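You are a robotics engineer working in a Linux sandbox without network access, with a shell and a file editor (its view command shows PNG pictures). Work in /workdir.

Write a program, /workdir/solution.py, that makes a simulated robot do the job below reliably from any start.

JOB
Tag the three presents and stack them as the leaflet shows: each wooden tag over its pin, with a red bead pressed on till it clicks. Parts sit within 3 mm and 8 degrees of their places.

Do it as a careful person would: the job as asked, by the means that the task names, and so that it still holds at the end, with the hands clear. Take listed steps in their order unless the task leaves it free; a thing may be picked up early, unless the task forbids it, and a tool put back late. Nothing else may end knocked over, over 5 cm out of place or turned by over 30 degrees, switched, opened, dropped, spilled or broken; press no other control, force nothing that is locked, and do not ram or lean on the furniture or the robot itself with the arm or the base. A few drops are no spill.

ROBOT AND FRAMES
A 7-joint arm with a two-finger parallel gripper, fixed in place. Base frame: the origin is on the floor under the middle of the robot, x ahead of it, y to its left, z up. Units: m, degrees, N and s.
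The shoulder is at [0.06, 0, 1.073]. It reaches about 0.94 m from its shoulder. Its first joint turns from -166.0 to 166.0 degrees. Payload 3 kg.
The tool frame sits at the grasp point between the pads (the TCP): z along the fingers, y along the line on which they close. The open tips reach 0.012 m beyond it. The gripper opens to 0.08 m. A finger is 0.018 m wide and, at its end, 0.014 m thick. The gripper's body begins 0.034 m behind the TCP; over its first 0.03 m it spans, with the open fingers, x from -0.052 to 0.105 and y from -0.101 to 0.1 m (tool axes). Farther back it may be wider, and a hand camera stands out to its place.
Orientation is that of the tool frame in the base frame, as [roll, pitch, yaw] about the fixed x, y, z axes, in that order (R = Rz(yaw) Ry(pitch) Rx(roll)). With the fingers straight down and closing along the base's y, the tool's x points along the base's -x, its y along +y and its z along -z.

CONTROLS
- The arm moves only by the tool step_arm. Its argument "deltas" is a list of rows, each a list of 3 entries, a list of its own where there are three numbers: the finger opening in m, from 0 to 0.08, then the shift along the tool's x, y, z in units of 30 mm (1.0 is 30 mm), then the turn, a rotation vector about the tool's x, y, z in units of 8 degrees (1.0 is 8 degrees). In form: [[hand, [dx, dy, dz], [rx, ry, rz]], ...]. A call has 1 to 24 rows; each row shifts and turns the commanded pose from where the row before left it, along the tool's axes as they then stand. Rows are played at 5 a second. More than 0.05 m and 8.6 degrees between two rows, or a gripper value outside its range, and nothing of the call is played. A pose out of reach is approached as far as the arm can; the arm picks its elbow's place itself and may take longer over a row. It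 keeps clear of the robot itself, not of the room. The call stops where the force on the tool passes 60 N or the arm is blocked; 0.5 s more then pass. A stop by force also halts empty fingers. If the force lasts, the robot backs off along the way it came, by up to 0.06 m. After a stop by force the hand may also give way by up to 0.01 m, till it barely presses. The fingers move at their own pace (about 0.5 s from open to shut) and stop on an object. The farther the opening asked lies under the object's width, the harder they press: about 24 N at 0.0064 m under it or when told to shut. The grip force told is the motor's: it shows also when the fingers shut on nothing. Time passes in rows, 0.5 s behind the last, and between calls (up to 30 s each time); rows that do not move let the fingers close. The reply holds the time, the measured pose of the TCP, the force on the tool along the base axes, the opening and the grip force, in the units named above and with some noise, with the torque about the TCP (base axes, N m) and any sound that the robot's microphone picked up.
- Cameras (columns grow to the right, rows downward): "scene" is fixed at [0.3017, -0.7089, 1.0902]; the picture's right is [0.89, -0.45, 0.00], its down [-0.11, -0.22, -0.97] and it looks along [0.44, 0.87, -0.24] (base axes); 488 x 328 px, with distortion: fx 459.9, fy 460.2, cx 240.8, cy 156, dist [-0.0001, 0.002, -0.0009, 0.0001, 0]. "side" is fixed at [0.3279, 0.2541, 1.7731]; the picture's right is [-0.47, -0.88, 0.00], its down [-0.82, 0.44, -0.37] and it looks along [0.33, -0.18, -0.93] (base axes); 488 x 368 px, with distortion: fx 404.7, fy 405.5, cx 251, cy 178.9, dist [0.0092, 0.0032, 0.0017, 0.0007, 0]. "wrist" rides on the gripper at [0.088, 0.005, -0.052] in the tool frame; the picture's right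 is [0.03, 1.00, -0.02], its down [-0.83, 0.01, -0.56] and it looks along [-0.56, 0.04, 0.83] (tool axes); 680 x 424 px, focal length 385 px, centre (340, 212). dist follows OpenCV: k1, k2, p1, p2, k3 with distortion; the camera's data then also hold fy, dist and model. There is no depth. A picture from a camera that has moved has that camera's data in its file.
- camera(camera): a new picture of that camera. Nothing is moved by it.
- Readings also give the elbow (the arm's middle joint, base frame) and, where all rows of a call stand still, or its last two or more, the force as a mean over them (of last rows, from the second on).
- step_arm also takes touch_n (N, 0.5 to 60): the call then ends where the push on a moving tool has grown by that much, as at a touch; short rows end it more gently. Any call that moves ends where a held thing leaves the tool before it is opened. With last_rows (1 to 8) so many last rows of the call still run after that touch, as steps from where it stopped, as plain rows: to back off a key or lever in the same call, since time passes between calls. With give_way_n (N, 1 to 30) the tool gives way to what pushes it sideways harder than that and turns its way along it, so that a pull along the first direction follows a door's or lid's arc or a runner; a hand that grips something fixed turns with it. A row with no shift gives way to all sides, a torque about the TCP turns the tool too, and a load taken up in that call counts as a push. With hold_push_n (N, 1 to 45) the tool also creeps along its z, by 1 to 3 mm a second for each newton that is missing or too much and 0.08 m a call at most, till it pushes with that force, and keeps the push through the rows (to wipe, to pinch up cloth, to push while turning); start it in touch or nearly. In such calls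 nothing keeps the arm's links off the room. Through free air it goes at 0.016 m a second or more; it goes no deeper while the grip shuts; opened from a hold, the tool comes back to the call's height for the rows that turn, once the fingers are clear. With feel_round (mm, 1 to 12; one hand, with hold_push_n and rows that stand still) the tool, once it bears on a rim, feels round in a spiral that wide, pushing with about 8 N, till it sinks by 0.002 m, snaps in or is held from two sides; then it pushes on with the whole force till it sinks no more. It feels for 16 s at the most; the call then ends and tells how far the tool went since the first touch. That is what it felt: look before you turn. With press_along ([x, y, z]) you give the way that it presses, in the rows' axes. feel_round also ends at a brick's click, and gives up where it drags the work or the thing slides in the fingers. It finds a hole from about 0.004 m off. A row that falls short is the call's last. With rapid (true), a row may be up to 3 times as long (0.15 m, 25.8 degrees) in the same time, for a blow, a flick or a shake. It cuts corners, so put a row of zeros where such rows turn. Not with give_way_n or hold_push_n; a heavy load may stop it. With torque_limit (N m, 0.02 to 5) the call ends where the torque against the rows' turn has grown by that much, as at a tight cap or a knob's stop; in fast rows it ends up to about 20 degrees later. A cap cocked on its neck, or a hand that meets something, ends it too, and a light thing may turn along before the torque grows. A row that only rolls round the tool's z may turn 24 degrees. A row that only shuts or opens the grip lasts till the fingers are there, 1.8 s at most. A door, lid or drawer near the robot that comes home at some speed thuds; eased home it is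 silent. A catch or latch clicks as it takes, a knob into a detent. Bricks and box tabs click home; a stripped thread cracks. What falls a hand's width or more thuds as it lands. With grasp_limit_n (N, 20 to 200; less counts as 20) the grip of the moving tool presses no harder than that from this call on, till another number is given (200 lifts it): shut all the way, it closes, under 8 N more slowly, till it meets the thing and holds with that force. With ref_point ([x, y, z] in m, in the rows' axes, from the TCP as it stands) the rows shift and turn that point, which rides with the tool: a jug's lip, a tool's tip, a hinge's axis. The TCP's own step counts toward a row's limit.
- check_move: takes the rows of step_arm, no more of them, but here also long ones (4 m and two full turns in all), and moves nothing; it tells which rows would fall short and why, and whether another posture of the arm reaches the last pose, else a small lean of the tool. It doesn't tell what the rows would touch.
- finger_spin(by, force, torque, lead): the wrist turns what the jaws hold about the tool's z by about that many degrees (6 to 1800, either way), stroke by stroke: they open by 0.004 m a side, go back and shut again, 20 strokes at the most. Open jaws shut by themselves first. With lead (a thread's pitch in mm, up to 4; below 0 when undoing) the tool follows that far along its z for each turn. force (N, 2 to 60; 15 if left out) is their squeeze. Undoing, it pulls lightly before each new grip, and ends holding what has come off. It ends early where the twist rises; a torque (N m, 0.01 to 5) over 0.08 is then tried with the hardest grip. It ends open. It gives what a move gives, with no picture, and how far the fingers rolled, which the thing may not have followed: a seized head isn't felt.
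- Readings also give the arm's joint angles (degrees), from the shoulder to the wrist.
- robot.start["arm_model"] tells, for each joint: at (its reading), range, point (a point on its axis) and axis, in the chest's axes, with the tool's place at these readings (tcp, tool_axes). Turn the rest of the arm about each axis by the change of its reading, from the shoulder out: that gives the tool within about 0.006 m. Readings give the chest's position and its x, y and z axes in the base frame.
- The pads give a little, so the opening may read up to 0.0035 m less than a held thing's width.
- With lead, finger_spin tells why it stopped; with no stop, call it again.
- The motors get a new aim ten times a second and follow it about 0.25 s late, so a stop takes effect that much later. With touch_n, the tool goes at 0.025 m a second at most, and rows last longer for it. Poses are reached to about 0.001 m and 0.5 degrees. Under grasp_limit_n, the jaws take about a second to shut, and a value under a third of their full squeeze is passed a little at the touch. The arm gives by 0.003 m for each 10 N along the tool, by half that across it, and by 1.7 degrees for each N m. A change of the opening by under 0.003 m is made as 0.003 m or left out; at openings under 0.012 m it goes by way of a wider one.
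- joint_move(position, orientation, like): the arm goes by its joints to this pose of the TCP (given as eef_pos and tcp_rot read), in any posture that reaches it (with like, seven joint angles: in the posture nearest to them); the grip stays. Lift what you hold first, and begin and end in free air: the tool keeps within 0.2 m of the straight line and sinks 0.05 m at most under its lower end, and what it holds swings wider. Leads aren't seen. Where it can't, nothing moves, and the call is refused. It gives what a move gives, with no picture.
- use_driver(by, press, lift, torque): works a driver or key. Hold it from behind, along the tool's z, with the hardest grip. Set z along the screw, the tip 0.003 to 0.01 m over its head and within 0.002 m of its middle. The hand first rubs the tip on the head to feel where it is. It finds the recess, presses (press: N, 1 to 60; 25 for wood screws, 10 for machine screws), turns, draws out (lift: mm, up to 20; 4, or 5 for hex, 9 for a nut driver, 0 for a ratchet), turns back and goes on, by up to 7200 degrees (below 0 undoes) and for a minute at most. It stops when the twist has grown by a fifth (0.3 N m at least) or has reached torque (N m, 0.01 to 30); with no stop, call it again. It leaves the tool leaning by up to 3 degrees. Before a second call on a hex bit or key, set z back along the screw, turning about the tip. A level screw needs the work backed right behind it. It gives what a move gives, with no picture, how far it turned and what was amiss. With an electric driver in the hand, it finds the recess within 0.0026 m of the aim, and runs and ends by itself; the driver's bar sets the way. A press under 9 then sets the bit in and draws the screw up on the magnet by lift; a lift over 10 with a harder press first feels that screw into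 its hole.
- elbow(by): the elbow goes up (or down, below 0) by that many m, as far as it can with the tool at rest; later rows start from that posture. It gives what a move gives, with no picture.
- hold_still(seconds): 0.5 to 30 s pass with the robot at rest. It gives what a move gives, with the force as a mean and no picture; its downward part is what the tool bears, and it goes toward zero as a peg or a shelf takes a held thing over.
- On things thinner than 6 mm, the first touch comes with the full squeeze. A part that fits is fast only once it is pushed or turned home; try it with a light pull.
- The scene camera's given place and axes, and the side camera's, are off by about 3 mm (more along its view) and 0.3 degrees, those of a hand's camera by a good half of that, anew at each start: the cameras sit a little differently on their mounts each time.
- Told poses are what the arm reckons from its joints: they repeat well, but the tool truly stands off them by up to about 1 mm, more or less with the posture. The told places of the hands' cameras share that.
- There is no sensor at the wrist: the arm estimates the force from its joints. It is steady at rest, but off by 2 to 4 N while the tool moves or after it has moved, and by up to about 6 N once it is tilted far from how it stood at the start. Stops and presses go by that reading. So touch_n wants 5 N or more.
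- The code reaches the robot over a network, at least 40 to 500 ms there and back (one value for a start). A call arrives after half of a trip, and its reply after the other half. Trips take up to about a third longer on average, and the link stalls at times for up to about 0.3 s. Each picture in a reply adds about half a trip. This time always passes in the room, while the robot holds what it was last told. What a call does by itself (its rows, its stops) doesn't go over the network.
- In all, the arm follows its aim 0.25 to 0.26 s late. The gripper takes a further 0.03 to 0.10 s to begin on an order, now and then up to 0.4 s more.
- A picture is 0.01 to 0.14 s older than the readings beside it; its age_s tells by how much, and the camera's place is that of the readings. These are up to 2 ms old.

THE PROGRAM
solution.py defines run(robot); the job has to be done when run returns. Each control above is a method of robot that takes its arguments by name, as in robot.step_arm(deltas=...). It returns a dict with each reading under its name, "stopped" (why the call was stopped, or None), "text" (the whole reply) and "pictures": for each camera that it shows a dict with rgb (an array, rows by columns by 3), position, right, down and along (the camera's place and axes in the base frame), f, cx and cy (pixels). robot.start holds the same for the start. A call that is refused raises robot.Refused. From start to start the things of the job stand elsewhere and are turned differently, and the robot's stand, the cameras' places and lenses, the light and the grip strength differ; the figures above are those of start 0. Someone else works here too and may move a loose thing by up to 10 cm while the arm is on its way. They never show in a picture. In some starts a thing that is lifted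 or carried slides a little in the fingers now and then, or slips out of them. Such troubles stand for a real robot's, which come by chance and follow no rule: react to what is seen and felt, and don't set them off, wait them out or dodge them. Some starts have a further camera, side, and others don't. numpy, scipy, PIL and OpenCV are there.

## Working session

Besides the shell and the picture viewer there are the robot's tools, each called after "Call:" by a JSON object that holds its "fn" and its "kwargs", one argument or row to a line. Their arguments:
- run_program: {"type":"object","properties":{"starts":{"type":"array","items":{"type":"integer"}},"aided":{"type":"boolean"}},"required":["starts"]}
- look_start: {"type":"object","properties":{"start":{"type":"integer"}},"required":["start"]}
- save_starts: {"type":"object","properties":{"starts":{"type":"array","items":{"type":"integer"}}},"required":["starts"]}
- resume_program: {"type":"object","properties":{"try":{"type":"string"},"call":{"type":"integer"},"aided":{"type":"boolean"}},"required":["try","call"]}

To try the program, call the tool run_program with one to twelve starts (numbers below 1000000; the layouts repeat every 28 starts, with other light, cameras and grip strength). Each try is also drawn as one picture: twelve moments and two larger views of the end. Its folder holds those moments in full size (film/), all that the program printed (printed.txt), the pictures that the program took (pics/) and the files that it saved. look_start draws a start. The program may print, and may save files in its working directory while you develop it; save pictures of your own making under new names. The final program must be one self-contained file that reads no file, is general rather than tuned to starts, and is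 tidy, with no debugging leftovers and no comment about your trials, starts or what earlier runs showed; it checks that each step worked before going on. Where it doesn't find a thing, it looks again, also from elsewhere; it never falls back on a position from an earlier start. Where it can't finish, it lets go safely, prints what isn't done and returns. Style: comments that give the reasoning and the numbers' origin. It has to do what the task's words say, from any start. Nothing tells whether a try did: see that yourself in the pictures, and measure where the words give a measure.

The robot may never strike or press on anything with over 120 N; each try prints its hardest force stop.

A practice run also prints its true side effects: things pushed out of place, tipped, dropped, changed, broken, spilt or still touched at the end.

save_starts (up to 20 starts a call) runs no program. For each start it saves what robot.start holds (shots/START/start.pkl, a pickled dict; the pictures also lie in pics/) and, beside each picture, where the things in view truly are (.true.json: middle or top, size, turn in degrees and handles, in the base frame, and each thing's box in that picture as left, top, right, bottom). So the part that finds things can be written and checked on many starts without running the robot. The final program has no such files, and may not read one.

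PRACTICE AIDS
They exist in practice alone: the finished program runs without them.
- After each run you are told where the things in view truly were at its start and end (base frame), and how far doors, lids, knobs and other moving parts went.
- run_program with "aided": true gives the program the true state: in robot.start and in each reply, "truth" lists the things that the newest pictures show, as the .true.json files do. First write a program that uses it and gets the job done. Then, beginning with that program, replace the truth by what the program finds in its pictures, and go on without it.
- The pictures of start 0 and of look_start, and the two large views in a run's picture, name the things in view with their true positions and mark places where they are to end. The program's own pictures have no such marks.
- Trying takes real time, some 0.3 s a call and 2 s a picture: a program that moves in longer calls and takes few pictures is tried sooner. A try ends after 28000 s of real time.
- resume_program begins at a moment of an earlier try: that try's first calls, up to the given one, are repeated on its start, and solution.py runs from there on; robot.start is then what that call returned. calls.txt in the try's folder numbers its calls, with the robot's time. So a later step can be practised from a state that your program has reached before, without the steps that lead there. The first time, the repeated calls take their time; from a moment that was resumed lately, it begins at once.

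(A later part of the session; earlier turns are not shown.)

```bash
cd /workdir/dev && cat p/30_vision.py
```

```text
# ---------------------------------------------------------------- the parts

class Part:
    """A thing of the job: the edges by which it is known, and where it was last seen.

    Its measures are nominal mm, of which each is `mm` metres long in this kit.
    An edge sample has a point, a tangent and a direction across the edge. If it
    is `signed`, the colour mix `channel` falls in that direction; else any
    contrast will do. `faces` are the two normals that decide whether it shows.
    """
    base = None                 # the part that it is to sit on
    seat = np.zeros(3)          # where on that
    placed = False              # whether it has been seen there
    TILT_SLACK = 10             # how freely a fit may turn it

    def __init__(self, name, low, high, channel):
        self.name = name
        self.low, self.high = np.array(low, float), np.array(high, float)
        self.channel = np.array(channel, np.float32)
        self.mm = 0.96 * MM     # kits come a few percent under nominal; this is measured later
        self.frame = None
        self.samples = []

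    def add_edge(self, a, b, across, faces, signed, spacing, radius=0.0):
        count = max(1, round(norm(b - a) / spacing))
        for share in (np.arange(count) + 0.5) / count:
            self.samples.append((a + (b - a) * share, unit(b - a), across, *faces, signed, radius))

    def add_loop(self, corners, spacing):
        corners = np.c_[corners, np.zeros(len(corners))]
        for a, b in zip(corners, np.roll(corners, -1, 0)):
            self.add_edge(a, b, unit(np.cross(b - a, UP)), (UP, UP), True, spacing)

    def finish(self, inset, outset):
        (self.points, self.tangents, self.across, self.face_a, self.face_b,
         self.signed, self.radius) = (np.array(column) for column in zip(*self.samples))
        # The signed edges of the top face are the pattern that is searched for, and colours
        # are sampled on both sides of them.
        self.pattern = self.signed & (self.face_a[:, 2] > 0.9)
        marks, across = self.points[self.pattern], self.across[self.pattern]
        self.patches = marks - across * inset, marks + across * outset

    def edges(self, eye):
        """Point, tangent, way across and signedness of the edges seen from `eye`."""
        sight = unit(eye - self.points)
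        a, b = (sight * self.face_a).sum(1), (sight * self.face_b).sum(1)
        # Marks need a face that isn't seen edge-on; a rounded edge counts only as outline.
        shown = np.where(self.signed, a > 0.25, a * b < 0)
        out = unit(np.cross(self.tangents, sight))
        out *= np.sign((out * self.across).sum(1))[:, None]
        points = self.points + out * self.radius[:, None]
        return points[shown], self.tangents[shown], self.across[shown], self.signed[shown]

    def at(self, points):
        return apply(self.frame, np.asarray(points) * self.mm)

    def middle(self):
        return self.at((self.low + self.high) / 2)

    def body(self):
        return Block(self.frame, self.low * self.mm, self.high * self.mm)

    def blocks(self):
        return [self.body()]

    def goal(self, turn=0):
        return self.base.frame @ level_pose(self.seat * self.mm, turn)

    def error(self):
        """How far it is from its goal: sideways, in height and in angle."""
        offset = inv(self.goal()) @ self.frame
        return norm(offset[:2, 3]), abs(offset[2, 3]), norm(rot_vector(offset))

    def in_place(self, lenience=1.0):
        return all(np.array(self.error()) < np.array(self.TOLERANCE) * lenience)


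class Present(Part):
    """A box with a pin where its two ribbons cross; its origin is the middle of its top."""
    HEIGHT, ROUNDING, PIN_HEIGHT, RIBBON = 45.0, 2.2, 12.6, 7.6
    STEP, YAW_STEP, MIN_SCORE = 2.2 * MM, 4, 0.62
    TOLERANCE = 1.5 * MM, 2 * MM, 2.5
    TURNS = (0,)

    def __init__(self, name, size, pin, channel, colours_fit):
        half = np.array([size[0], size[1], self.HEIGHT]) / 2
        middle = -UP * half[2]
        super().__init__(name, middle - half, middle + half, channel)
        self.pin = np.array([*pin, 0.0])
        self.colours_fit = colours_fit
        axes = np.eye(3)
        for i, j, si, sj in itertools.product(range(3), range(3), (-1, 1), (-1, 1)):
            if i == j:
                continue
            k = 3 - i - j
            face, side, run = si * axes[i], sj * axes[j], axes[k] * (half[k] - 2)
            if i < j:
                core = middle + face * (half[i] - self.ROUNDING) + side * (half[j] - self.ROUNDING)
                self.add_edge(core - run, core + run, unit(face + side), (face, side),
                              False, 3.0, self.ROUNDING)
            if j < 2 and face[2] >= 0:
                ribbon = self.RIBBON if i == 2 else self.RIBBON - 0.5
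                line = middle + face * (half[i] + 0.1) + axes[j] * pin[j] + side * ribbon / 2
                stretches = [(-run, run)]
                if i == 2:
                    gap = self.RIBBON / 2 + 1
                    stretches = [(-run, axes[k] * (pin[k] - gap)), (axes[k] * (pin[k] + gap), run)]
                for a, b in stretches:
                    self.add_edge(line + a, line + b, side, (face, face), True, 2.0)
        self.finish(4, 5)

    def blocks(self):
        low, high = self.pin - (2, 2, 0), self.pin + (2, 2, self.PIN_HEIGHT)
        return [self.body(), Block(self.frame, low * self.mm, high * self.mm)]

    def grasps(self):
        # With the tips 20 mm deep, the shanks stay above a neighbour of the same height.
        return [grasp for along in (0, -20, 20, -40, 40)
                for grasp in grasps_at(np.array([0, along, -20]) * MM, 2 * self.high[0] * self.mm,
                                       (-90, 90), (10, 20, 30, 40), abs(along) / 25,
                                       (0, -7, 7, -14, 14))]

    def pin_grasps(self):
        return list(grasps_at(self.pin * self.mm + UP * 1.5 * MM, 3 * self.mm, range(0, 360, 15),
                              (15, 25, 35, 45), 8.0, kind="pin"))


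class Tag(Part):
    """A flat cut-out; its origin is the middle of its hole, on the upper face."""
    THICKNESS = 3.1
    STEP, YAW_STEP, MIN_SCORE = 1.1 * MM, 4, 0.72
    TOLERANCE = 1.8 * MM, 2 * MM, 4.5       # the hole has 1 mm of play round the pin
    TURNS = (0,)

    def __init__(self, name, outlines, handle):
        loops = [np.array(loop.split(), float).reshape(-1, 2) / 10 for loop in outlines.split(";")]
        super().__init__(name, [*loops[0].min(0), -self.THICKNESS], [*loops[0].max(0), 0],
                         (1.0, 0.0, -0.6))
        self.handle = np.array([*handle, -self.THICKNESS])
        self.width = np.ptp(loops[0][np.abs(loops[0][:, 1] - handle[1]) < 10, 0])
        for loop in loops:
            self.add_loop(loop, 1.0)
        self.finish(0.8, 1.5)

    def edges(self, eye):
        # The cut sides are burnt black, so a side that faces the eye is always darker than
        # the top. Behind the other edges there may be anything.
        sight = unit(eye - self.points)
        return self.points, self.tangents, self.across, (sight * self.across).sum(1) > 0.1

    def grasps(self):
        # The camera goes on the hole's side, so that it sees hole and pin together.
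        handle, width = self.handle * self.mm, self.width * self.mm
        return [*grasps_at(handle - UP * 3 * MM, width, (-90,), (5, 10, 15, 20, 30), 0, (0, -6, 6)),
                *grasps_at(handle + UP * 0.6 * MM, width, (-90,), (5, 10, 20), 4, (0, -3, 3), "flat")]

    @staticmethod
    def colours_fit(wood, _):
        return wood[0] > 1.1 * wood[2]


class Bead(Part):
    """A ball with a flat, bored foot; its origin is the ball's centre."""
    RADIUS, FOOT = 9.0, 7.2
    CLICK_WAY = 1.5             # it slides freely on its pin but for this last stretch
    STEP, YAW_STEP, MIN_SCORE = 1.8 * MM, 360, 0.55
    TOLERANCE = 2 * MM, 3 * MM, 360
    TURNS = range(0, 360, 30)
    TILT_SLACK = 0.001

    def __init__(self):
        r = self.RADIUS
        super().__init__("red bead", (-r, -r, -self.FOOT), (r, r, r), (0.5, -0.7, -0.3))
        angles = np.linspace(0, 2 * np.pi, 60, endpoint=False)
        self.circle = np.c_[np.cos(angles), np.sin(angles)]
        self.add_loop(self.circle * r, 1.0)
        self.finish(3, 6)
        self.clicked = False

    def edges(self, eye):
        sight = unit(eye)
        first = unit(np.cross(sight, (0.6, 0.8, 0.0)))
        out = self.circle @ np.array([first, np.cross(sight, first)])
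        sine = self.RADIUS / norm(eye)
        rim = self.RADIUS * (out * np.sqrt(max(1 - sine ** 2, 0)) + sight * sine)
        return rim, np.cross(sight, out), out, np.ones(len(out), bool)

    def grasps(self):
        return list(grasps_at(UP * (2 * MM - self.FOOT * self.mm), 2 * self.RADIUS * self.mm,
                              self.TURNS, (15, 30, 40)))

    @staticmethod
    def colours_fit(ball, _):
        return ball[0] > 1.6 * ball[1]


class Board(Part):
    """The grey work board, darker than the table; its origin is the middle of its top."""
    STEP, YAW_STEP = 6 * MM, 2

    def __init__(self):
        super().__init__("board", (-380, -145, -9), (380, 145, 0), (-0.5, -0.3, -0.2))
        self.add_loop(np.array([(-1, -1), (1, -1), (1, 1), (-1, 1)]) * self.high[:2], 6.0)
        self.finish(15, 15)

    @staticmethod
    def colours_fit(board, table):
        return table.sum() > board.sum()


def make_kit():
    """The parts, with their sizes and places as the leaflet's view from above shows them."""
    brown = Present("brown present", (250, 150), (-78, 18), (0.7, -1.0, 0.3),
                    lambda ribbon, paper: ribbon[0] > 1.4 * ribbon[1] and paper[0] > paper[2])
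    green = Present("green present", (54, 130), (0, 44), (0.4, 0.3, 0.3),
                    lambda ribbon, paper: ribbon[0] > 1.3 * paper[0] and paper[1] > paper[0])
    starry = Present("starry present", (54, 115), (0, 37), (-0.4, -0.3, -0.3),
                     lambda ribbon, paper: paper[0] > 1.3 * ribbon[0] and ribbon[1] > ribbon[0])
    for present, x in ((green, 3), (starry, 90)):
        present.base, present.seat = brown, np.array([x, 0, Present.HEIGHT])
    # A tag's handle lies where its two sides are nearest to parallel.
    tags = [Tag("reindeer tag", REINDEER_OUTLINE, (-2.6, -36.0)),
            Tag("nutcracker tag", NUTCRACKER_OUTLINE, (0.0, -40.0)),
            Tag("candy cane tag", CANDY_OUTLINE, (-2.5, -34.5))]
    presents = [brown, green, starry]
    beads = [Bead() for _ in presents]
    for present, tag, bead in zip(presents, tags, beads):
        tag.base, tag.seat = present, present.pin + UP * Tag.THICKNESS
        bead.base, bead.seat = present, tag.seat + UP * Bead.FOOT
    return presents, tags, beads
```

```bash
cd /workdir/dev && cat p/40_view.py
```

```text
# ---------------------------------------------------------------- pictures

GAMMA = 2.2


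class Optics:
    """What holds for all wrist pictures of one run."""

    def __init__(self):
        self.correction = np.eye(4)     # from the camera's told pose to its true one


class View:
    """A picture of the wrist camera, with where camera and fingers were."""

    def __init__(self, picture, tool, opening, optics):
        self.rgb = np.asarray(picture["rgb"])
        axes = np.c_[picture["right"], picture["down"], picture["along"]]
        self.told = pose(picture["position"], Rotation.from_matrix(axes).as_matrix())
        self.f = float(picture["f"])
        self.centre = np.array([picture["cx"], picture["cy"]]) - 0.5    # as a pixel index
        self.size = np.array(self.rgb.shape[1::-1])
        self.tool, self.optics = tool, optics
        self.arm_error = np.zeros(3)
        self.in_the_way = finger_blocks(tool, opening, grow=3)

    @property
    def camera(self):
        return shifted(self.told @ self.optics.correction, self.arm_error)

    def project(self, points):
        local = apply(inv(self.camera), points)
        return self.f * local[..., :2] / np.maximum(local[..., 2:], 1e-4) + self.centre

    def shows(self, points, blocks=()):
        pixels, eye = self.project(points), self.camera[:3, 3]
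        shown = ((pixels > 4) & (pixels < self.size - 5)).all(-1)
        for block in (*self.in_the_way, *blocks):
            shown &= ~block.hides(eye, points)
        return shown

    def colours(self, pixels):
        rows_columns = np.moveaxis(pixels[..., ::-1], -1, 0)
        planes = [ndimage.map_coordinates(self.rgb[..., k], rows_columns, np.float32,
                                          order=1, mode="nearest") for k in range(3)]
        return np.stack(planes, -1)


def match_edges(view, part, frame, reach, blocks):
    """Look for each of the part's edges within `reach` pixels across it.

    Gives, for all edges in sight: where they are in space, how many pixels they move
    for each m of shift, how far off they were found, if they were, and which of the
    part's axes they run along.
    """
    camera = view.camera
    points, tangents, across, signed = part.edges(apply(inv(frame), camera[:3, 3]) / part.mm)
    points = apply(frame, points * part.mm)
    shown = view.shows(points, blocks)
    points, signed, axis = points[shown], signed[shown], np.abs(tangents[shown]).argmax(1)
    tangents, across = tangents[shown] @ frame[:3, :3].T, across[shown] @ frame[:3, :3].T
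    pixels = view.project(points)
    along = unit(view.project(points + tangents * 1e-4) - pixels)
    normal = along[:, ::-1] * (1, -1)
    normal *= np.sign((normal * (view.project(points + across * 1e-4) - pixels)).sum(1))[:, None]

    steps = np.arange(-reach - 2.0, reach + 2.01, 0.5)
    line = pixels[:, None] + normal[:, None] * steps[:, None]
    profile = sum(view.colours(line + along[:, None] * k) for k in (-1, 0, 1)) / 3
    # Blur mixes light, not grey values: with the gamma left in, edges shift to their dark side.
    grey = profile.max(1).mean(1)[:, None] + 3
    light = (profile / grey[..., None]) ** GAMMA * grey[..., None] / GAMMA
    slope = 2 * ndimage.gaussian_filter1d(light, 1.4, axis=1, order=1, mode="nearest")
    strength = np.where(signed[:, None], -slope @ part.channel, norm(slope) / np.sqrt(3))
    before, middle, after = strength[:, :-2], strength[:, 1:-1], strength[:, 2:]
    # The threshold lies over the grain and over the soft shadows of the hand.
    floor = 1.0 + 0.01 * grey
    peaks = np.where((middle >= before) & (middle > after) & (middle > floor), middle, 0)
    merit = np.sqrt(peaks) * np.exp(-0.5 * (steps[1:-1] / reach) ** 2)
    best = np.arange(len(points)), merit.argmax(1)
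    bend = np.minimum(before[best] - 2 * middle[best] + after[best], -1e-6)
    offset = steps[1:-1][best[1]] + 0.25 * (before[best] - after[best]) / bend
    found = merit[best] > 0

    local = apply(inv(camera), points)
    pull = np.c_[normal, -(normal * local[:, :2]).sum(1) / local[:, 2]] * view.f / local[:, 2:]
    telling = found | (grey[:, 0] > 25)         # in black shadow, a missing edge says nothing
    return [each[telling] for each in
            (points, pull @ camera[:3, :3].T, np.where(found, offset, 0), found, axis)]


class Fit:
    """A fitted pose, from `seen` edge samples along each axis of which `matched` match."""

    def __init__(self, frame, matched, seen):
        self.frame, self.count = frame, seen.sum()
        self.evidence = 3 * matched.sum() - 2 * seen.sum()      # a miss counts as two matches
        # A box that has slid along itself still matches its long edges: the worst axis counts.
        self.score = min((matched / np.maximum(seen, 1))[seen >= min(12, seen.max())])


def fit_part(views, part, frame, slack, reaches=(8, 5, 3, 2, 2), blocks=(), calibrate=False):
    """Fit a part's pose to its edges in the views, by robust Gauss-Newton steps.

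    `slack` tells how far the pose may differ from `frame` (three shifts in mm and
    three turns in degrees, base axes). With `calibrate`, the camera's mounting and
    the part's size are fitted too, and each view may be off by the arm's own error.
    """
    optics, prior = views[0].optics, frame
    spread = np.r_[np.array(slack[:3]) * MM, slack[3:]]
    if calibrate:
        # The robot's data: mounting off by 2 mm (more along the view) and 0.2 degrees;
        # tool poses off by up to 1 mm, though much alike nearby. Sizes differ by some percent.
        spread = np.r_[spread, 0.05, np.array([2, 2, 3]) * MM, [0.2] * 3,
                       [0.15 * MM] * 3 * len(views)]
    for reach in reaches:
        normal, gradient = np.diag(spread ** -2.0), np.zeros(len(spread))
        gradient[:6] = np.r_[prior[:3, 3] - frame[:3, 3], rot_vector(prior @ inv(frame))]
        if calibrate:
            gradient[7:] = -np.r_[optics.correction[:3, 3], rot_vector(optics.correction),
                                  np.ravel([view.arm_error for view in views])]
        gradient /= spread ** 2
        matched, seen = np.zeros(3), np.zeros(3)
        for k, view in enumerate(views):
            points, pull, offset, found, axis = match_edges(view, part, frame, reach, blocks)
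            arm = points - frame[:3, 3]
            rows = np.zeros((len(points), len(spread)))
            rows[:, :6] = np.c_[pull, np.radians(np.cross(arm, pull))]
            if calibrate:
                axes, eye = view.camera[:3, :3], view.camera[:3, 3]
                rows[:, 6:13] = np.c_[(pull * arm).sum(1), -pull @ axes,
                                      -np.radians(np.cross(points - eye, pull)) @ axes]
                rows[:, 13 + 3 * k:16 + 3 * k] = -pull
            weight = found / (1 + (offset / (0.3 * reach + 0.3)) ** 2) ** 2
            normal += rows.T @ (rows * weight[:, None])
            gradient += rows.T @ (offset * weight)
            close = np.abs(offset) < 1.1 + 0.4 * MM * norm(pull)    # grain, and the model's error
            matched += np.bincount(axis, found & close, 3)
            seen += np.bincount(axis, minlength=3)
        step = np.linalg.solve(normal, gradient)
        frame = pose(frame[:3, 3] + step[:3], rot(step[3:6]) @ frame[:3, :3])
        if calibrate:
            part.mm *= 1 + step[6]
            optics.correction = optics.correction @ pose(step[7:10], rot(step[10:13]))
            for view, shift in zip(views, step[13:].reshape(-1, 3)):
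                view.arm_error = view.arm_error + shift
    return Fit(frame, matched, seen)


def pattern_colours(view, part, frame, blocks):
    """The colours on the two sides of the part's pattern; None if that is hidden."""
    patches = [apply(frame, patch * part.mm) for patch in part.patches]
    sides = [view.colours(view.project(points))[view.shows(points, blocks)] for points in patches]
    return [np.median(side, 0) for side in sides] if min(map(len, sides)) >= 8 else None


def search_part(views, part, plane, reach, keep, yaw_range=180):
    """The best places for a part's top pattern on a plane, within `reach` (x, y) of its origin.

    Edge directions are correlated, not brightness, so shadows and exposure don't count.
    Several views agree only on what does lie in the plane, not on the leaflet's drawings.
    """
    marks = part.points[part.pattern, :2] @ (1, 1j) * part.mm / part.STEP
    across = part.across[part.pattern, :2] @ (1, 1j)
    sizes = [fft.next_fast_len(int(2 * (r / part.STEP + np.abs(marks).max())) + 2) for r in reach]
    x, y = np.meshgrid(*((np.arange(size) - size // 2) * part.STEP for size in sizes))
    points = apply(plane, np.stack([x, y, np.zeros_like(x)], -1))
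    field, cover = 0, 0
    for view in views:
        valid = cv2.resize(view.shows(points[::4, ::4]).astype(np.uint8), sizes)
        picture = view.colours(view.project(points))
        mix = picture @ part.channel / (ndimage.gaussian_filter(picture.mean(2), 2) + 15)
        slope = (ndimage.gaussian_filter(mix, 1, order=(0, 1))
                 + 1j * ndimage.gaussian_filter(mix, 1, order=(1, 0)))
        field, cover = field - valid * slope / (np.abs(slope) + 0.03), cover + valid
    field = fft.fft2((field / np.maximum(cover, 1)).astype(np.complex64))
    best, best_yaw = np.zeros(x.shape, np.float32), np.zeros(x.shape)
    for yaw in range(-yaw_range, yaw_range, part.YAW_STEP):
        turn = np.exp(1j * np.radians(yaw))
        cells = np.round(marks * turn)
        pattern = np.zeros(x.shape, np.complex64)
        np.add.at(pattern, (cells.imag.astype(int), cells.real.astype(int)), across * turn)
        score = fft.ifft2(field * np.conj(fft.fft2(pattern))).real / len(marks)
        best_yaw[score > best] = yaw
        best = np.maximum(best, score)
    best *= (np.abs(x) <= reach[0]) & (np.abs(y) <= reach[1])
    peaks = np.argwhere((best == ndimage.maximum_filter(best, 7)) & (best > 0.05))
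    peaks = sorted(map(tuple, peaks), key=lambda cell: -best[cell])[:keep]
    return [plane @ level_pose((x[cell], y[cell], 0), best_yaw[cell]) for cell in peaks]
```

```bash
cd /workdir/dev && cat p/50_arm.py p/60_scene.py
```

```text
# ---------------------------------------------------------------- the arm

class Arm:
    """Moves to absolute poses. The robot's rows add to its last aim, so that is tracked."""

    def __init__(self, robot):
        self.robot = robot
        self.optics = Optics()
        self.opening = WIDE
        self.clicks = 0
        self.read(robot.start)
        self.aim = self.tool
        first = View(robot.start["pictures"]["wrist"], self.tool, WIDE, self.optics)
        self.mount = inv(self.tool) @ first.told

    def read(self, reply):
        self.tool = pose(reply["eef_pos"],
                         Rotation.from_euler("xyz", reply["tcp_rot"], degrees=True).as_matrix())
        self.joints = reply["joint angles"]
        self.width = reply["gripper_width"]
        self.force = np.array(reply.get("mean force", reply["force"]))
        self.clicks += any(word in str(reply.get("heard")) for word in ("snap", "click"))

    def move(self, *targets, stride=0.04, rest=0, **options):
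        """Go straight through the poses, `stride` m a row; tells why it stopped, if it did."""
        rows = []
        for target in targets:
            start = self.aim
            way, turn = target[:3, 3] - start[:3, 3], rot_vector(inv(start) @ target)
            count = int(max(norm(way) / stride, norm(turn) / 8)) + 1
            for k in range(count):
                step = way / count @ start[:3, :3] @ rot(turn * k / count)
                rows.append([self.opening, (step / 0.03).tolist(), (turn / count / 8).tolist()])
            self.aim = target
        rows += [[self.opening, [0, 0, 0], [0, 0, 0]]] * rest
        for first in range(0, len(rows), 24):
            reply = self.robot.step_arm(deltas=rows[first:first + 24], **options)
            self.read(reply)
            if reply["stopped"]:
                self.aim = self.tool
                return reply["stopped"]
        return None

    def rise(self, height):
        return self.move(shifted(self.aim, UP * height), stride=0.015)

    def sink(self, depth, stride=4 * MM, force=8):
        """Go down till `depth` or a touch. The force reading drifts by up to 4 N on the way."""
        return self.move(shifted(self.aim, -UP * depth), stride=stride, touch_n=force)

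    def settle(self, target, tolerance, point=(0, 0, 0)):
        """Bring a point of the tool frame to where it is at `target`, as seen from above.

        The joints stick and slip by about 0.4 mm, so this may take several steps.
        """
        self.aim = self.tool
        self.move(target, stride=0.01, rest=1)
        for _ in range(8):
            error = apply(target, point) - apply(self.tool, point)
            if norm(error[:2]) < tolerance:
                break
            self.move(shifted(self.aim, 0.8 * error), rest=1)
        self.aim = self.tool

    def grip(self, opening):
        self.opening = float(np.clip(opening, 0, WIDE))
        self.move(rest=2)

    def look(self):
        picture = self.robot.camera(camera="wrist")["pictures"]["wrist"]
        return View(picture, self.tool, self.width, self.optics)

    def sweep(self, target):
        """Poses on an arc round the base to `target`; the hand never turns across its stop."""
        now = twist_of(self.tool, -self.joints[6])
        then = twist_of(target, now)
        # Swinging the elbow lets the hand go some degrees past 180 from the middle of its
        # range, which saves a whole turn for a small correction.
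        if abs(then - now) > 25 or abs(then - TWIST_MIDDLE) > 188:
            then = twist_of(target)
        start, end = ([azimuth(tool[:3, 3]), radius_of(tool[:3, 3]), tool[2, 3], twist,
                       *lean_of(tool)] for tool, twist in ((self.tool, now), (target, then)))
        change = np.subtract(end, start)
        way = norm([np.radians(change[0]) * max(start[1], end[1]), *change[1:3]])
        turn = norm([change[0] + change[3], *change[4:]])
        count = int(max(way / 0.036, turn / 7.5)) + 2
        return [hand_pose(polar(*k[:3]), k[0] + k[3], k[4:]) for k in np.linspace(start, end, count)]

    def view_pose(self, point, distance, heading):
        """An upright pose with `point` in the middle of what the fingers leave of the picture."""
        tool = hand_pose((0, 0, 0), heading)
        tool = shifted(tool, point - apply(tool @ self.mount, np.array([0, -0.08, 1]) * distance))
        while spare_reach(tool) < 0.02 and radius_of(tool[:3, 3]) > 0.5:
            tool = shifted(tool, -0.01 * outward(tool[:3, 3]))
        return shifted(tool, outward(tool[:3, 3]) * max(0, 0.33 - radius_of(tool[:3, 3])))


# ---------------------------------------------------------------- the scene

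class Scene:
    """What is known of the things on the table, and what follows from it for the hand."""

    def __init__(self):
        self.presents, self.tags, self.beads = make_kit()
        self.parts = self.presents + self.tags + self.beads     # in the leaflet's order
        self.brown = self.presents[0]
        self.board = Board()
        self.stands = []        # the blocks on which the tags are laid out

    def load_of(self, part):
        """The part and all that sits on it."""
        riders = [rider for rider in self.parts if rider.base is part and rider.placed]
        return [part] + [each for rider in riders for each in self.load_of(rider)]

    def update(self, part, frame):
        for rider in self.load_of(part)[1:]:
            rider.frame = frame @ inv(part.frame) @ rider.frame
        part.frame = frame

    def blocks(self, but=()):
        return [block for part in self.parts if part.frame is not None and part not in but
                for block in part.blocks()]

    def obstacles(self, but=()):
        if self.board.frame is None:
            return self.blocks(but)
        table = Block(self.board.frame, (-2, -2, -0.1), (2, 2, self.board.low[2] * self.board.mm))
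        return [table, self.board.body(), *self.stands, *self.blocks(but)]

    def levels_near(self, part, point, reach):
        """The heights of the tops that show from above round `point`."""
        ticks = np.linspace(-reach, reach, 13)
        grid = point + np.array(list(itertools.product(ticks, ticks, [0])))
        tops = [np.where(block.beside(grid) < 0, block.top, 0)
                for block in self.obstacles(self.load_of(part))]
        return np.unique(np.max(tops, 0))

    # ------------------------------------------------------------ seeing

    def best_fit(self, part, view, guesses, depth_slack=20):
        fits = []
        for guess in guesses:
            # What sits on the part hides the same edges wherever the part is.
            known = part.frame
            self.update(part, guess)
            blocks = self.blocks([part])
            self.update(part, known)
            # A pose that may tilt from the first can go astray; one that may not can get stuck.
            slack = np.array([20, 20, depth_slack, *[part.TILT_SLACK] * 3])
            untilted = fit_part([view], part, guess, slack * (1, 1, 1, 1e-3, 1e-3, 1),
                                (8, 6, 4, 3), blocks).frame
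            fit = max((fit_part([view], part, start, slack, reaches, blocks) for start, reaches
                       in ((untilted, (3, 3, 2, 2)), (guess, (12, 8, 8, 5, 5, 3, 3, 2)))),
                      key=lambda fit: fit.evidence)
            colours = pattern_colours(view, part, fit.frame, blocks)
            # An outline alone is believed only where the part was expected.
            own = part.colours_fit(*colours) if colours else guess is known
            trace(part.name, "fit", fit.score, fit.count, fit.frame, own, colours and np.int32(colours).tolist()) if fit.score > .5 or guess is known else 0
            if own and fit.count >= 20 and fit.score >= part.MIN_SCORE:
                fits.append(fit)
        return max(fits, key=lambda fit: fit.evidence, default=None)

    def search(self, part, view, centre, reach, levels):
        """The best fit of a part that lies, turned any way, on one of the levels."""
        guesses = []
        for level in levels:
            plane = level_pose((*centre[:2], level - part.low[2] * part.mm), azimuth(centre))
            guesses += search_part([view], part, plane, (reach, reach), 4)
        # From afar, a bead's size says nothing about its distance.
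        return self.best_fit(part, view, guesses, 0.01 if isinstance(part, Bead) else 20)

    def measure(self, part, view, in_hand=False):
        """Update a part that is within 2 cm of where it should be; tells whether it is."""
        fit = self.best_fit(part, view, [part.frame])
        if fit is None or fit.score < 0.85:
            guesses = search_part([view], part, part.frame, (0.02, 0.02), 3, 24)
            fit = self.best_fit(part, view, [part.frame, *guesses])
        if fit is not None:
            self.update(part, fit.frame)
            if not in_hand:
                self.put_to_rest(part, view)
        return fit is not None

    def put_to_rest(self, part, view):
        """Sharpen a fit by what is known of things at rest: one picture tells little about a
        bead's height, or about the last two degrees of a part's tilt."""
        position = part.frame[:3, 3]
        if isinstance(part, Bead):
            heights = self.levels_near(part, position, 6 * MM) + Bead.FOOT * part.mm
            if part.error()[0] < 5 * MM:
                heights = [part.goal()[2, 3] + (not part.clicked) * Bead.CLICK_WAY * part.mm]
            height = min(heights, key=lambda z: abs(z - position[2]))
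            ray = position - view.camera[:3, 3]
            frame = shifted(part.frame, ray * (height - position[2]) / ray[2])
            slack = 5, 5, 0.001, 0.001, 0.001, 0.001
        elif tilt_of(part.frame) < 2.5:
            frame, slack = level_pose(position, yaw_of(part.frame)), (5, 5, 2, 0.001, 0.001, 5)
        else:
            return
        self.update(part, fit_part([view], part, frame, slack, (3, 2, 2), self.blocks([part])).frame)
        trace(part.name, "rest", part.frame)

    # ------------------------------------------------------------ planning

    def trespass(self, tool):
        """How far the hand reaches out of the work area, where unknown things may stand."""
        if self.board.frame is None:
            return 0.0
        points = apply(tool, np.array([(0, -100, -40), (0, 100, -40), (110, 0, -50)]) * MM)
        outside = [block.beside(points) - 0.06 for block in self.blocks()]
        return max(0.0, np.min([self.board.body().beside(points) - 0.04, *outside], 0).max())

    def room_under(self, tool, opening, part):
        """How far the hand could sink from a pose in which its fingers are round `part`."""
        others = self.obstacles(self.load_of(part))
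        wrist = wrist_of(tool)[None] - UP * 0.07        # the arm is about 12 cm thick there
        return min(clearance(apply(tool, finger_points(opening)), others, 2 * MM),
                   clearance(apply(tool, HAND_POINTS), self.obstacles(), 5 * MM) - 1 * MM,
                   clearance(wrist, others, 0.06))

    def effort(self, tool, opening, part, may_stay_up=0.0):
        """The cost of a pose for taking or leaving a part; infinite if it can't be had."""
        twist = abs(twist_of(tool) - TWIST_MIDDLE)
        # Beyond the wrist's range the elbow has to swing, which costs reach.
        spare = spare_reach(tool) - (12 if twist > 155 else 6) * MM
        if spare < 0:
            return np.inf
        lacking = max(0.0, -self.room_under(tool, opening, part))
        if lacking > may_stay_up:
            return np.inf
        return (twist / 400 + max(0, twist - 140) / 20 + max(0, 1 - spare / 0.015)
                + self.trespass(tool) / 0.02 + lacking / 0.004)

    def best_grasp(self, part, grasps, goals=None):
        """The cheapest grasp with which the part can be taken, and left at one of the goals."""
        best, least = None, np.inf
        for grasp in sorted(grasps, key=lambda grasp: grasp.cost):
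            if grasp.cost >= least:
                break
            cost = grasp.cost + self.effort(part.frame @ grasp.pose, grasp.opening, part,
                                            1.5 * MM if grasp.kind == "flat" else 0)
            if goals and cost < least:
                cost += min(self.leaving_effort(part, goal @ grasp.held, grasp.width)
                            for goal in goals)
            if cost < least:
                best, least = grasp, cost
        return best

    def leaving_effort(self, part, tool, width):
        # A tag that is threaded on its pin may slide down the rest of the way.
        return self.effort(tool, width + RELEASE, part, (8 if isinstance(part, Tag) else 1) * MM)

    def free_place(self, part, held, width):
        """The nearest pose on the board where a held part can be left and easily taken again."""
        board, others = self.board.body(), self.blocks(self.load_of(part)) + self.stands
        outline = Block(np.eye(4), part.low * part.mm, part.high * part.mm).surface(0.015)
        places = []
        for x, y, turn in itertools.product(range(-340, 341, 20), range(-120, 121, 20),
                                            (0, -25, 25, -50, 50)):
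            place = level_pose(self.board.at((x, y, -part.low[2])), yaw_of(part.frame) + turn)
            if 0.4 < radius_of(place[:3, 3]) < 0.76:
                places.append((apart(place, part.frame)[0] + abs(turn) * MM, place))
        for _, place in sorted(places, key=lambda entry: entry[0]):
            points = apply(place, outline)
            if (board.beside(points).max() < -5 * MM and clearance(points, others, 0.025) > 0
                    and self.leaving_effort(part, place @ held, width) < np.inf):
                return place
        return None

    def awkwardness(self, frame):
        """By how much the brown present, if at `frame`, is out of the place for work (else < 0).

        Tags and beads go on with an upright hand, which reaches 0.79 m; and pressing on a pin
        that overhangs the board would tip the stack.
        """
        pins = np.array([present.seat + present.pin for present in self.presents])
        handles = pins + [tag.handle for tag in self.tags]
        spots = apply(frame, np.vstack([pins, handles]) * self.brown.mm)
        return max(radius_of(spots).max() - 0.79, self.board.body().beside(spots[:3]).max() + 0.01)

    def best_pull(self):
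        """The shortest free way to draw the brown present by its pin into a place for work."""
        brown = self.brown
        others = self.blocks(self.load_of(brown)) + self.stands
        outline = apply(inv(brown.frame), brown.body().surface(0.015))
        pulls = []
        for direction in range(0, 360, 15):
            step, frame, overlap = rot(UP * direction) @ (5 * MM, 0, 0), brown.frame, 0.0
            for count in range(1, 37):
                # A dragged box turns like one whose friction acts at its corners.
                pin = apply(frame, brown.pin * brown.mm)
                lever = pin - frame[:3, 3]
                turn = np.cross(lever, step) / (norm(brown.high * brown.mm) ** 2 + lever @ lever)
                frame = pose(pin + step, rot(np.degrees(turn))) @ pose(-pin) @ frame
                points = apply(frame, outline)
                overlap += sum(max(0, 5 * MM - block.beside(points).min()) for block in others)
                left = max(0.0, self.awkwardness(frame) + 0.012)
                pulls.append((count * 5 * MM + 3 * overlap + 10 * left, count * step))
        return min(pulls, key=lambda entry: entry[0])[1]
```

```bash
cd /workdir/dev && cat p/70_job.py
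```

```text
# ---------------------------------------------------------------- the job

RELEASE = 8 * MM            # how much wider than a part the fingers open to leave it
HOVER = 30 * MM             # the height of the last look before a grasp
PRESS_LIMIT = 52            # N: push fits take up to 42, and the arm stops itself at 60


class Setback(Exception):
    """A step hasn't worked; it is begun again with a new look."""


class Job:
    def __init__(self, robot):
        self.robot = robot
        self.arm = Arm(robot)
        self.scene = Scene()
        self.held = None        # the part in the hand,
        self.hold = None        # the tool's pose in that part's frame,
        self.held_width = 0.0   # and the opening with which it was taken

    # ------------------------------------------------------------ getting about

    def travel(self, target, opening=None):
        """Go up, over everything that is in the way, and down to `target`."""
        arm, scene = self.arm, self.scene
        load = scene.load_of(self.held) if self.held else []
        points = [HAND_POINTS, finger_points(arm.width), finger_points(opening or arm.width)]
        points += [apply(inv(arm.tool), part.body().surface(0.01)) for part in load]
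        points, obstacles = np.vstack(points), scene.obstacles(load)
        path = arm.sweep(target)
        allowed = max(scene.trespass(path[0]), scene.trespass(target)) + 0.015
        heights = []
        for tool in path:
            height = tool[2, 3] + max(0, 0.01 - clearance(apply(tool, points), obstacles, 0.02))
            if scene.trespass(tool) > allowed:      # the palm then passes over a bottle's height
                height = max(height, scene.board.frame[2, 3] + 0.25)
            heights.append(height)
        # Without dips, and up one step early, since the arm cuts corners.
        heights = ndimage.maximum_filter1d(heights, 3)
        heights = np.minimum(np.maximum.accumulate(heights),
                             np.maximum.accumulate(heights[::-1])[::-1])
        path = [shifted(tool, UP * (z - tool[2, 3])) for tool, z in zip(path, heights)]
        arm.aim = arm.tool
        if heights[0] > arm.tool[2, 3] + 0.02:
            self.check(arm.move(path[0]))
        if opening is not None:
            arm.opening = min(opening, WIDE)
        if clearance(apply(target, points), obstacles, 0.02) > 0.01:
            self.check(arm.move(*path, target, rest=1))
        else:
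            self.check(arm.move(*path))
            self.check(arm.move(target, rest=1, touch_n=10))

    def check(self, stopped):
        """Follow the held part after a move; see that it is still there and the move complete."""
        part = self.held
        if part:
            self.scene.update(part, self.arm.tool @ inv(self.hold))
            if stopped:
                self.arm.grip(0)
            if self.arm.width < self.held_width / 3:
                self.held = None
                raise Setback(f"the {part.name} slipped out of the fingers")
        if stopped:
            raise Setback(f"the arm was stopped ({stopped})")

    def look_at(self, point, distance, heading):
        self.travel(self.arm.view_pose(point, distance, heading), None if self.held else WIDE)
        return self.arm.look()

    # ------------------------------------------------------------ finding things

    def overview(self, angle):
        """A picture of a table of usual height, over the whole depth of the arm's reach."""
        return self.look_at(polar(angle, 0.62, 0.75), 0.5, angle)

    def first_sight(self):
        """Find the brown present, beginning where the room's camera is pointed."""
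        brown = self.scene.brown
        camera = self.robot.start["pictures"]["scene"]
        aim = max(range(-150, 151, 5), key=lambda angle:
                  unit(polar(angle, 0.7, 0.75) - camera["position"]) @ camera["along"])
        for angle in aim + np.array([0, 25, -25, 50, -50, 80, -80, 110, -110, 145, -145]):
            if abs(angle) < 160:
                view = self.overview(angle)
                plane = level_pose(polar(angle, 0.66, 0.795), angle)
                fit = self.scene.best_fit(brown, view, search_part([view], brown, plane, (0.3, 0.35), 3))
                if fit and fit.count > 250:
                    brown.frame = fit.frame
                    return view
        raise Setback("the brown present is nowhere to be seen")

    def calibrate(self, views):
        """Fit the camera's mounting and the kit's size to pictures of the brown present."""
        brown = self.scene.brown
        # The first picture has told its direction; its distance goes with its size.
        eye, first, trials = views[0].camera[:3, 3], brown.mm, []
        for brown.mm in first * np.arange(0.92, 1.13, 0.02):
            guess = level_pose(eye + (brown.frame[:3, 3] - eye) * brown.mm / first,
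                               yaw_of(brown.frame))
            trials.append((fit_part(views, brown, guess, (5, 5, 5, 1, 1, 2), (12, 8, 5)), brown.mm))
        fit, brown.mm = max(trials, key=lambda trial: trial[0].score)
        fit = fit_part(views, brown, fit.frame, (20, 20, 20, 1, 1, 5),
                       (12, 10, 8, 5, 3, 3, 2, 2, 2, 2), calibrate=True)
        scores = [fit_part([view], brown, fit.frame, [0.001] * 6, (2,)).score for view in views]
        trace("calibrated", brown.mm * 1e3, self.arm.optics.correction[:3, 3] * 1e3, fit.frame, np.array(scores))
        if min(scores) < 0.45:
            brown.mm, self.arm.optics.correction = first, np.eye(4)
            raise Setback("the pictures of the brown present don't agree")
        brown.frame = fit.frame
        for part in (*self.scene.parts, self.scene.board):
            part.mm = brown.mm

    def touch_off(self):
        """Pictures can't tell how high the camera sits over the fingertips: feel it."""
        arm, brown = self.arm, self.scene.brown
        top = brown.frame[:3, 3]
        self.travel(hand_pose(top + UP * (TIP + 12 * MM), azimuth(top)), 0.0)
        arm.sink(28 * MM, 2 * MM, 6)
        error = arm.tool[2, 3] - TIP - top[2]
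        arm.rise(HOVER)
        trace("touch", error * 1e3)
        if abs(error) > 10 * MM:
            raise Setback("the brown present's top isn't where it was seen")
        arm.optics.correction = shifted(arm.optics.correction, -error * arm.mount[2, :3])
        brown.frame = level_pose(top + UP * error, yaw_of(brown.frame))

    def survey(self):
        scene, brown, board = self.scene, self.scene.brown, self.scene.board
        views = [self.first_sight()]
        top = brown.frame[:3, 3]
        angle = azimuth(top)
        side = np.copysign(20, azimuth(self.arm.tool[:3, 3]) - angle)
        views += [self.overview(angle + side), self.overview(angle - side)]
        # Near and far pictures tell the size; turning the hand tells where the camera sits.
        self.calibrate(views + [self.look_at(top, distance, angle + turn)
                                for distance, turn in ((0.2, -80), (0.3, 30), (0.24, 140))])
        self.touch_off()

        plane = level_pose(brown.at(-UP * Present.HEIGHT), angle - 90)
        fits = [fit_part(views, board, guess, (20, 20, 0.001, 0.001, 0.001, 5),
                         (20, 12, 8, 5, 3, 2), brown.blocks())
                for guess in search_part(views, board, plane, (0.3, 0.25), 3, 90)]
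        fit = max(fits, key=lambda fit: fit.score, default=None)
        trace("board", [(f.score, f.count) for f in fits], fit.frame)
        if fit is None or fit.score < 0.3:
            raise Setback("the board isn't to be seen")
        board.frame = fit.frame

        sightings = [(spot, self.look_at(spot, 0.38, azimuth(spot)))
                     for spot in board.at([(-240, 0, 0), (240, 0, 0)])]
        for part in scene.parts[1:]:
            fits = [scene.search(part, view, spot, 0.27, [board.frame[2, 3]])
                    for spot, view in sightings]
            if any(fits):
                part.frame = max(filter(None, fits), key=lambda fit: fit.evidence).frame
        for part in scene.parts:
            if part.frame is None:
                self.find(part)

    def find(self, part):
        """Look for a part round its last place, from several sides, then all over the board."""
        scene = self.scene
        spots = list(scene.board.at([(x, 0, 0) for x in (-330, -110, 110, 330)]))
        looks = [(spot, 0.36, turn) for turn in (0, 90) for spot in spots]
        if part.frame is not None:
            last = np.r_[part.middle()[:2], scene.board.frame[2, 3] + 0.02]
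            looks = [(last, 0.33, turn) for turn in (0, 90, 180, -90)] + looks
        for spot, distance, turn in looks:
            view = self.look_at(spot, distance, azimuth(spot) + turn)
            # A search bears 2 cm of error in height, so the stack's three storeys will do.
            levels = scene.board.frame[2, 3] + np.arange(3) * Present.HEIGHT * part.mm
            fit = scene.search(part, view, spot, 0.24, levels)
            if fit:
                known = part.frame
                scene.update(part, fit.frame)
                near = 0.3 if part is scene.brown else 0.2
                if scene.measure(part, self.look_at(part.middle(), near, azimuth(spot) + turn)):
                    return
                scene.update(part, known)
        raise Setback(f"the {part.name} is nowhere to be seen")

    def locate(self, part, heading):
        near = 0.3 if part is self.scene.brown else 0.2
        if not self.scene.measure(part, self.look_at(part.middle(), near, heading)):
            self.find(part)

    # ------------------------------------------------------------ taking and leaving

    def seize(self, part, grasp):
        arm, scene = self.arm, self.scene
        planned = part.frame @ grasp.pose
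        self.travel(shifted(planned, UP * HOVER), grasp.opening)
        seen = scene.measure(part, arm.look())
        target = part.frame @ grasp.pose
        if not seen or apart(planned, target)[0] > 6 * MM:
            raise Setback(f"the {part.name} isn't where it was")
        arm.settle(shifted(target, UP * HOVER), 1 * MM)
        depth = arm.tool[2, 3] - target[2, 3]
        if grasp.kind == "flat":
            # Only 3 mm of edge stand up: feel for the ground, then just clear it.
            arm.sink(depth + 6 * MM, force=6)
            if arm.tool[2, 3] > target[2, 3] + 1.5 * MM:
                raise Setback(f"the fingers met something at the {part.name}")
            arm.rise(arm.tool[2, 3] - arm.aim[2, 3] + 0.4 * MM)
        else:
            self.check(arm.sink(depth))
        arm.grip(0)
        # The pads give by up to 3.5 mm, and a tag may shift into a narrower hold.
        if not max(0.3 * grasp.width, grasp.width - 7 * MM) < arm.width < grasp.width + 5 * MM:
            arm.grip(grasp.opening)
            raise Setback(f"the fingers missed the {part.name}")

    def take(self, part, grasp):
        self.seize(part, grasp)
        self.held, self.hold, self.held_width = part, grasp.held, self.arm.width
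        part.placed = False
        self.check(self.arm.rise(0.02))
        self.measure_held(self.arm.look())

    def measure_held(self, view):
        self.check(None)
        if not self.scene.measure(self.held, view, in_hand=True):
            raise Setback(f"the {self.held.name} isn't seen in the fingers")
        trace("hold change", self.hold @ inv(self.arm.tool) @ self.held.frame)
        self.hold = inv(self.held.frame) @ self.arm.tool

    def let_go(self):
        self.check(None)
        self.held = None
        self.arm.grip(self.arm.width + RELEASE + 1 * MM)
        self.arm.rise(HOVER)

    def put_aside(self):
        """Leave the held part on a free piece of the board."""
        place = self.scene.free_place(self.held, self.hold, self.held_width)
        if place is not None:
            self.travel(shifted(place @ self.hold, UP * 0.012))
        ground = self.scene.board.frame[2, 3]
        self.arm.sink(self.held.at(UP * self.held.low[2])[2] - ground + 2 * MM, force=6)
        self.let_go()

    def bring(self, gap):
        """Carry the held part to `gap` above its goal; gives the tool's pose at the goal.

        Part and base are measured in one picture, so that errors of arm and camera cancel.
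        """
        part, scene, arm = self.held, self.scene, self.arm
        turn = None
        for _ in range(5):
            efforts = {each: scene.leaving_effort(part, part.goal(each) @ self.hold, self.held_width)
                       for each in part.TURNS}
            if turn is None or efforts[turn] == np.inf:
                turn = min(efforts, key=efforts.get)
            if efforts[turn] == np.inf:
                raise Setback(f"the {part.name} can't be put in place as it is held")
            planned = part.goal(turn) @ self.hold
            self.travel(shifted(planned, UP * gap))
            view = arm.look()
            self.measure_held(view)
            if not scene.measure(part.base, view):
                self.find(part.base)
            elif apart(planned, part.goal(turn) @ self.hold)[0] < 4 * MM:
                return part.goal(turn) @ self.hold
        raise Setback(f"the {part.name} couldn't be lined up")

    def set_present(self):
        arm = self.arm
        target = self.bring(HOVER)
        arm.settle(shifted(target, UP * 4 * MM), 0.5 * MM)
        arm.sink(arm.tool[2, 3] - target[2, 3] + 1.5 * MM, 2 * MM, 6)
        self.let_go()

    def thread_tag(self):
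        arm, tag = self.arm, self.held
        pin = Present.PIN_HEIGHT * tag.mm
        for _ in range(4):
            target = self.bring(pin + 6 * MM)
            arm.settle(shifted(target, UP * (pin + 2 * MM)), 0.3 * MM, inv(self.hold)[:3, 3])
            room = self.scene.room_under(arm.tool, arm.width + RELEASE, tag)
            stopped = arm.sink(min(room, arm.tool[2, 3] - target[2, 3]) - 0.7 * MM, 1.5 * MM, 6)
            # A tag that has met the pin's tip swings up in the fingers with hardly any force.
            self.measure_held(arm.look())
            aside, above, _ = tag.error()
            trace("threaded", stopped, np.array(tag.error()) * (1e3, 1e3, 1))
            if aside < 1.8 * MM and above < pin - 2.5 * MM:
                return self.let_go()
            self.check(arm.rise(pin + 6 * MM))
        raise Setback(f"the {tag.name} didn't go over its pin")

    def thread_bead(self):
        arm, bead = self.arm, self.held
        pin = (Present.PIN_HEIGHT - Tag.THICKNESS) * bead.mm
        target = self.bring(pin + 12 * MM)
        # The bore catches the pin from about 1 mm off. Sliding round on the pin's tip would
        # drag the light present along, so further tries are made in hops.
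        hops = [(0, 0)] + [(1.4, angle) for angle in (0, 180, 60, 240, 120, 300)]
        hops += [(2.7, angle) for angle in (0, 180, 30, 210, 150, 330, 90, 270)]
        for radius, angle in hops:
            spot = target @ pose(rot(UP * angle) @ (radius * MM, 0, 0))
            arm.settle(shifted(spot, UP * (pin + 2.5 * MM)), 0.3 * MM, inv(self.hold)[:3, 3])
            self.check(None)
            arm.sink(arm.tool[2, 3] - spot[2, 3] - 2 * MM, 1.2 * MM, 5)
            trace("bead down", radius, angle, (arm.tool - spot)[:3, 3] * 1e3)
            if arm.tool[2, 3] < spot[2, 3] + pin / 2:
                return self.let_go()
            arm.rise(spot[2, 3] + pin + 2.5 * MM - arm.aim[2, 3])
        raise Setback("the bead didn't go over its pin")

    def press(self, bead):
        """Press a bead home with the shut fingertips; in a grip it would slide at 14 N."""
        arm = self.arm
        top = bead.goal()[:3, 3] + UP * (Bead.RADIUS + Bead.CLICK_WAY) * bead.mm
        poses = [hand_pose(top + UP * TIP, yaw_of(bead.goal(turn))) for turn in bead.TURNS]
        target = min(poses, key=lambda tool: apart(tool, arm.tool)[1] / 200
                     + self.scene.effort(shifted(tool, -UP * 4 * MM), 0, bead))
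        self.travel(shifted(target, UP * 0.015), 0.0)
        arm.settle(shifted(target, UP * 3 * MM), 0.5 * MM)
        start, idle, clicks = arm.tool, arm.force, arm.clicks
        for _ in range(24):
            push = arm.force - idle
            if arm.clicks > clicks or push[2] > PRESS_LIMIT or arm.tool[2, 3] < target[2, 3] - 7 * MM:
                break
            # The arm yields 1 mm to 1.8 N and bends outward by a sixth of that. Unless the aim
            # makes up for it, and for sideways push and drift, the present is dragged along.
            down = np.clip((PRESS_LIMIT - push[2]) / 3, 1, 3) * MM
            aside = 0.1 * MM * push + 0.7 * (start - arm.tool)[:3, 3]
            if push[2] > 2:
                aside -= outward(top) * down / 6
            if arm.move(shifted(arm.aim, aside * (1, 1, 0) - UP * down), stride=2 * MM, rest=2):
                break
        bead.clicked = arm.clicks > clicks
        arm.move(start, stride=4 * MM)
        arm.rise(HOVER)

    # ------------------------------------------------------------ the steps

    def make_workable(self):
        """Draw the brown present by its pin to where it can be worked on, if it isn't there."""
        scene, arm, brown = self.scene, self.arm, self.scene.brown
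        for _ in range(4):
            if scene.awkwardness(brown.frame) < 0:
                return
            pull = scene.best_pull()
            trace("pull", pull * 1e3, scene.awkwardness(brown.frame))
            grasp = scene.best_grasp(brown, brown.pin_grasps(), [shifted(brown.frame, pull)])
            if grasp is None:
                break
            self.seize(brown, grasp)
            start = arm.tool
            arm.move(shifted(arm.aim, pull), stride=5 * MM, touch_n=15)
            scene.update(brown, shifted(brown.frame, (arm.tool - start)[:3, 3]))
            arm.grip(grasp.opening)
            arm.rise(HOVER)
            self.locate(brown, azimuth(brown.middle()))
        raise Setback("the brown present can't be brought within reach")

    def transfer(self, part):
        """Take a part to its goal; by way of the board if no one grasp serves both ends."""
        scene = self.scene
        for _ in range(3):
            goals = [part.goal(turn) for turn in part.TURNS]
            grasp = scene.best_grasp(part, part.grasps(), goals)
            heading = azimuth(part.middle()) + (twist_of(part.frame @ grasp.pose) if grasp else 0)
            self.locate(part, heading)
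            grasp = scene.best_grasp(part, part.grasps(), goals)
            trace("grasp", part.name, grasp and (grasp.cost, grasp.kind, grasp.pose[:3, 3] * 1e3, lean_of(grasp.pose), twist_of(part.frame @ grasp.pose)))
            if grasp:
                self.take(part, grasp)
                {Present: self.set_present, Tag: self.thread_tag, Bead: self.thread_bead}[type(part)]()
                return
            by_pin = part.pin_grasps() if isinstance(part, Present) else []
            grasp = scene.best_grasp(part, part.grasps() + by_pin)
            if grasp is None:
                break
            trace("relay", part.name, grasp.cost, grasp.kind, grasp.pose[:3, 3] * 1e3, lean_of(grasp.pose), twist_of(part.frame @ grasp.pose))
            self.take(part, grasp)
            self.put_aside()
        raise Setback(f"the {part.name} can't be gripped where it lies")

    def verify(self, part):
        """Look at a part that the hand has just left on its base."""
        tool = self.arm.tool
        view = self.look_at(part.middle(), 0.18, azimuth(tool[:3, 3]) + twist_of(tool))
        part.placed = False
        part.placed = (self.scene.measure(part.base, view) and self.scene.measure(part, view)
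                       and part.in_place())
        trace("VERIFY", part.name, part.placed, np.array(part.error()) * (1e3, 1e3, 1))
        if not part.placed:
            raise Setback(f"the {part.name} doesn't sit right on the {part.base.name}")

    def install(self, part):
        self.make_workable()
        if not part.placed:
            clicks = self.arm.clicks
            self.transfer(part)
            if isinstance(part, Bead):
                part.clicked = self.arm.clicks > clicks
            self.verify(part)
        if isinstance(part, Bead) and not part.clicked:
            self.press(part)
            self.verify(part)
            if not part.clicked:
                raise Setback(f"the bead on the {part.base.name} didn't click")

    def inspect(self):
        """Measure the whole stack anew, from further sides for what the first doesn't show."""
        scene = self.scene
        unseen = [scene.brown] + [part for part in scene.parts if part.placed]
        middle = scene.brown.at(UP * 25)
        headings = sorted(yaw_of(scene.brown.frame) + np.array([-90, 90]),
                          key=lambda heading: abs(wrap(heading - azimuth(middle) - TWIST_MIDDLE)))
        for heading in (headings[0], yaw_of(scene.brown.frame), headings[1]):
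            if unseen:
                view = self.look_at(middle, 0.25, heading)
                unseen = [part for part in unseen if not scene.measure(part, view)
                          or (part.base and not part.in_place(1.4))]
        for part in scene.parts[1:]:
            trace("INSPECT", part.name, part in unseen, np.array(part.error()) * (1e3, 1e3, 1))
        for part in unseen:
            part.placed = False

    def recover(self):
        """After a setback: get clear, with an empty hand."""
        self.arm.rise(0.02)
        try:
            self.check(None)
            if self.held:
                self.put_aside()
        except Setback:
            if self.held:
                self.arm.sink(0.15, force=6)
                self.held = None
                self.arm.grip(self.arm.width + RELEASE)
                self.arm.rise(HOVER)

    def persist(self, step, *arguments, tries=6):
        for left in reversed(range(tries)):
            try:
                return step(*arguments)
            except Setback as setback:
                trace("SETBACK", setback)
                self.recover()
                if not left:
                    raise
                print(f"Trying again: {setback}.")

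    def undone(self):
        return [part for part in self.scene.parts[1:]
                if not part.placed or (isinstance(part, Bead) and not part.clicked)]

    def work(self):
        self.persist(self.survey, tries=3)
        for _ in range(3):
            for part in self.undone():
                self.persist(self.install, part)
            self.persist(self.inspect)
            if not self.undone():
                return


def run(robot):
    job = Job(robot)
    try:
        job.work()
    except (Setback, robot.Refused) as reason:
        print(f"Giving up: {reason}.")
        job.recover()
    job.arm.rise(0.05)
    for part in job.undone():
        print(f"Not done: the {part.name} on the {part.base.name}.")
    if not job.undone():
        print("Done: the presents are stacked and tagged, and all three beads have clicked.")
```

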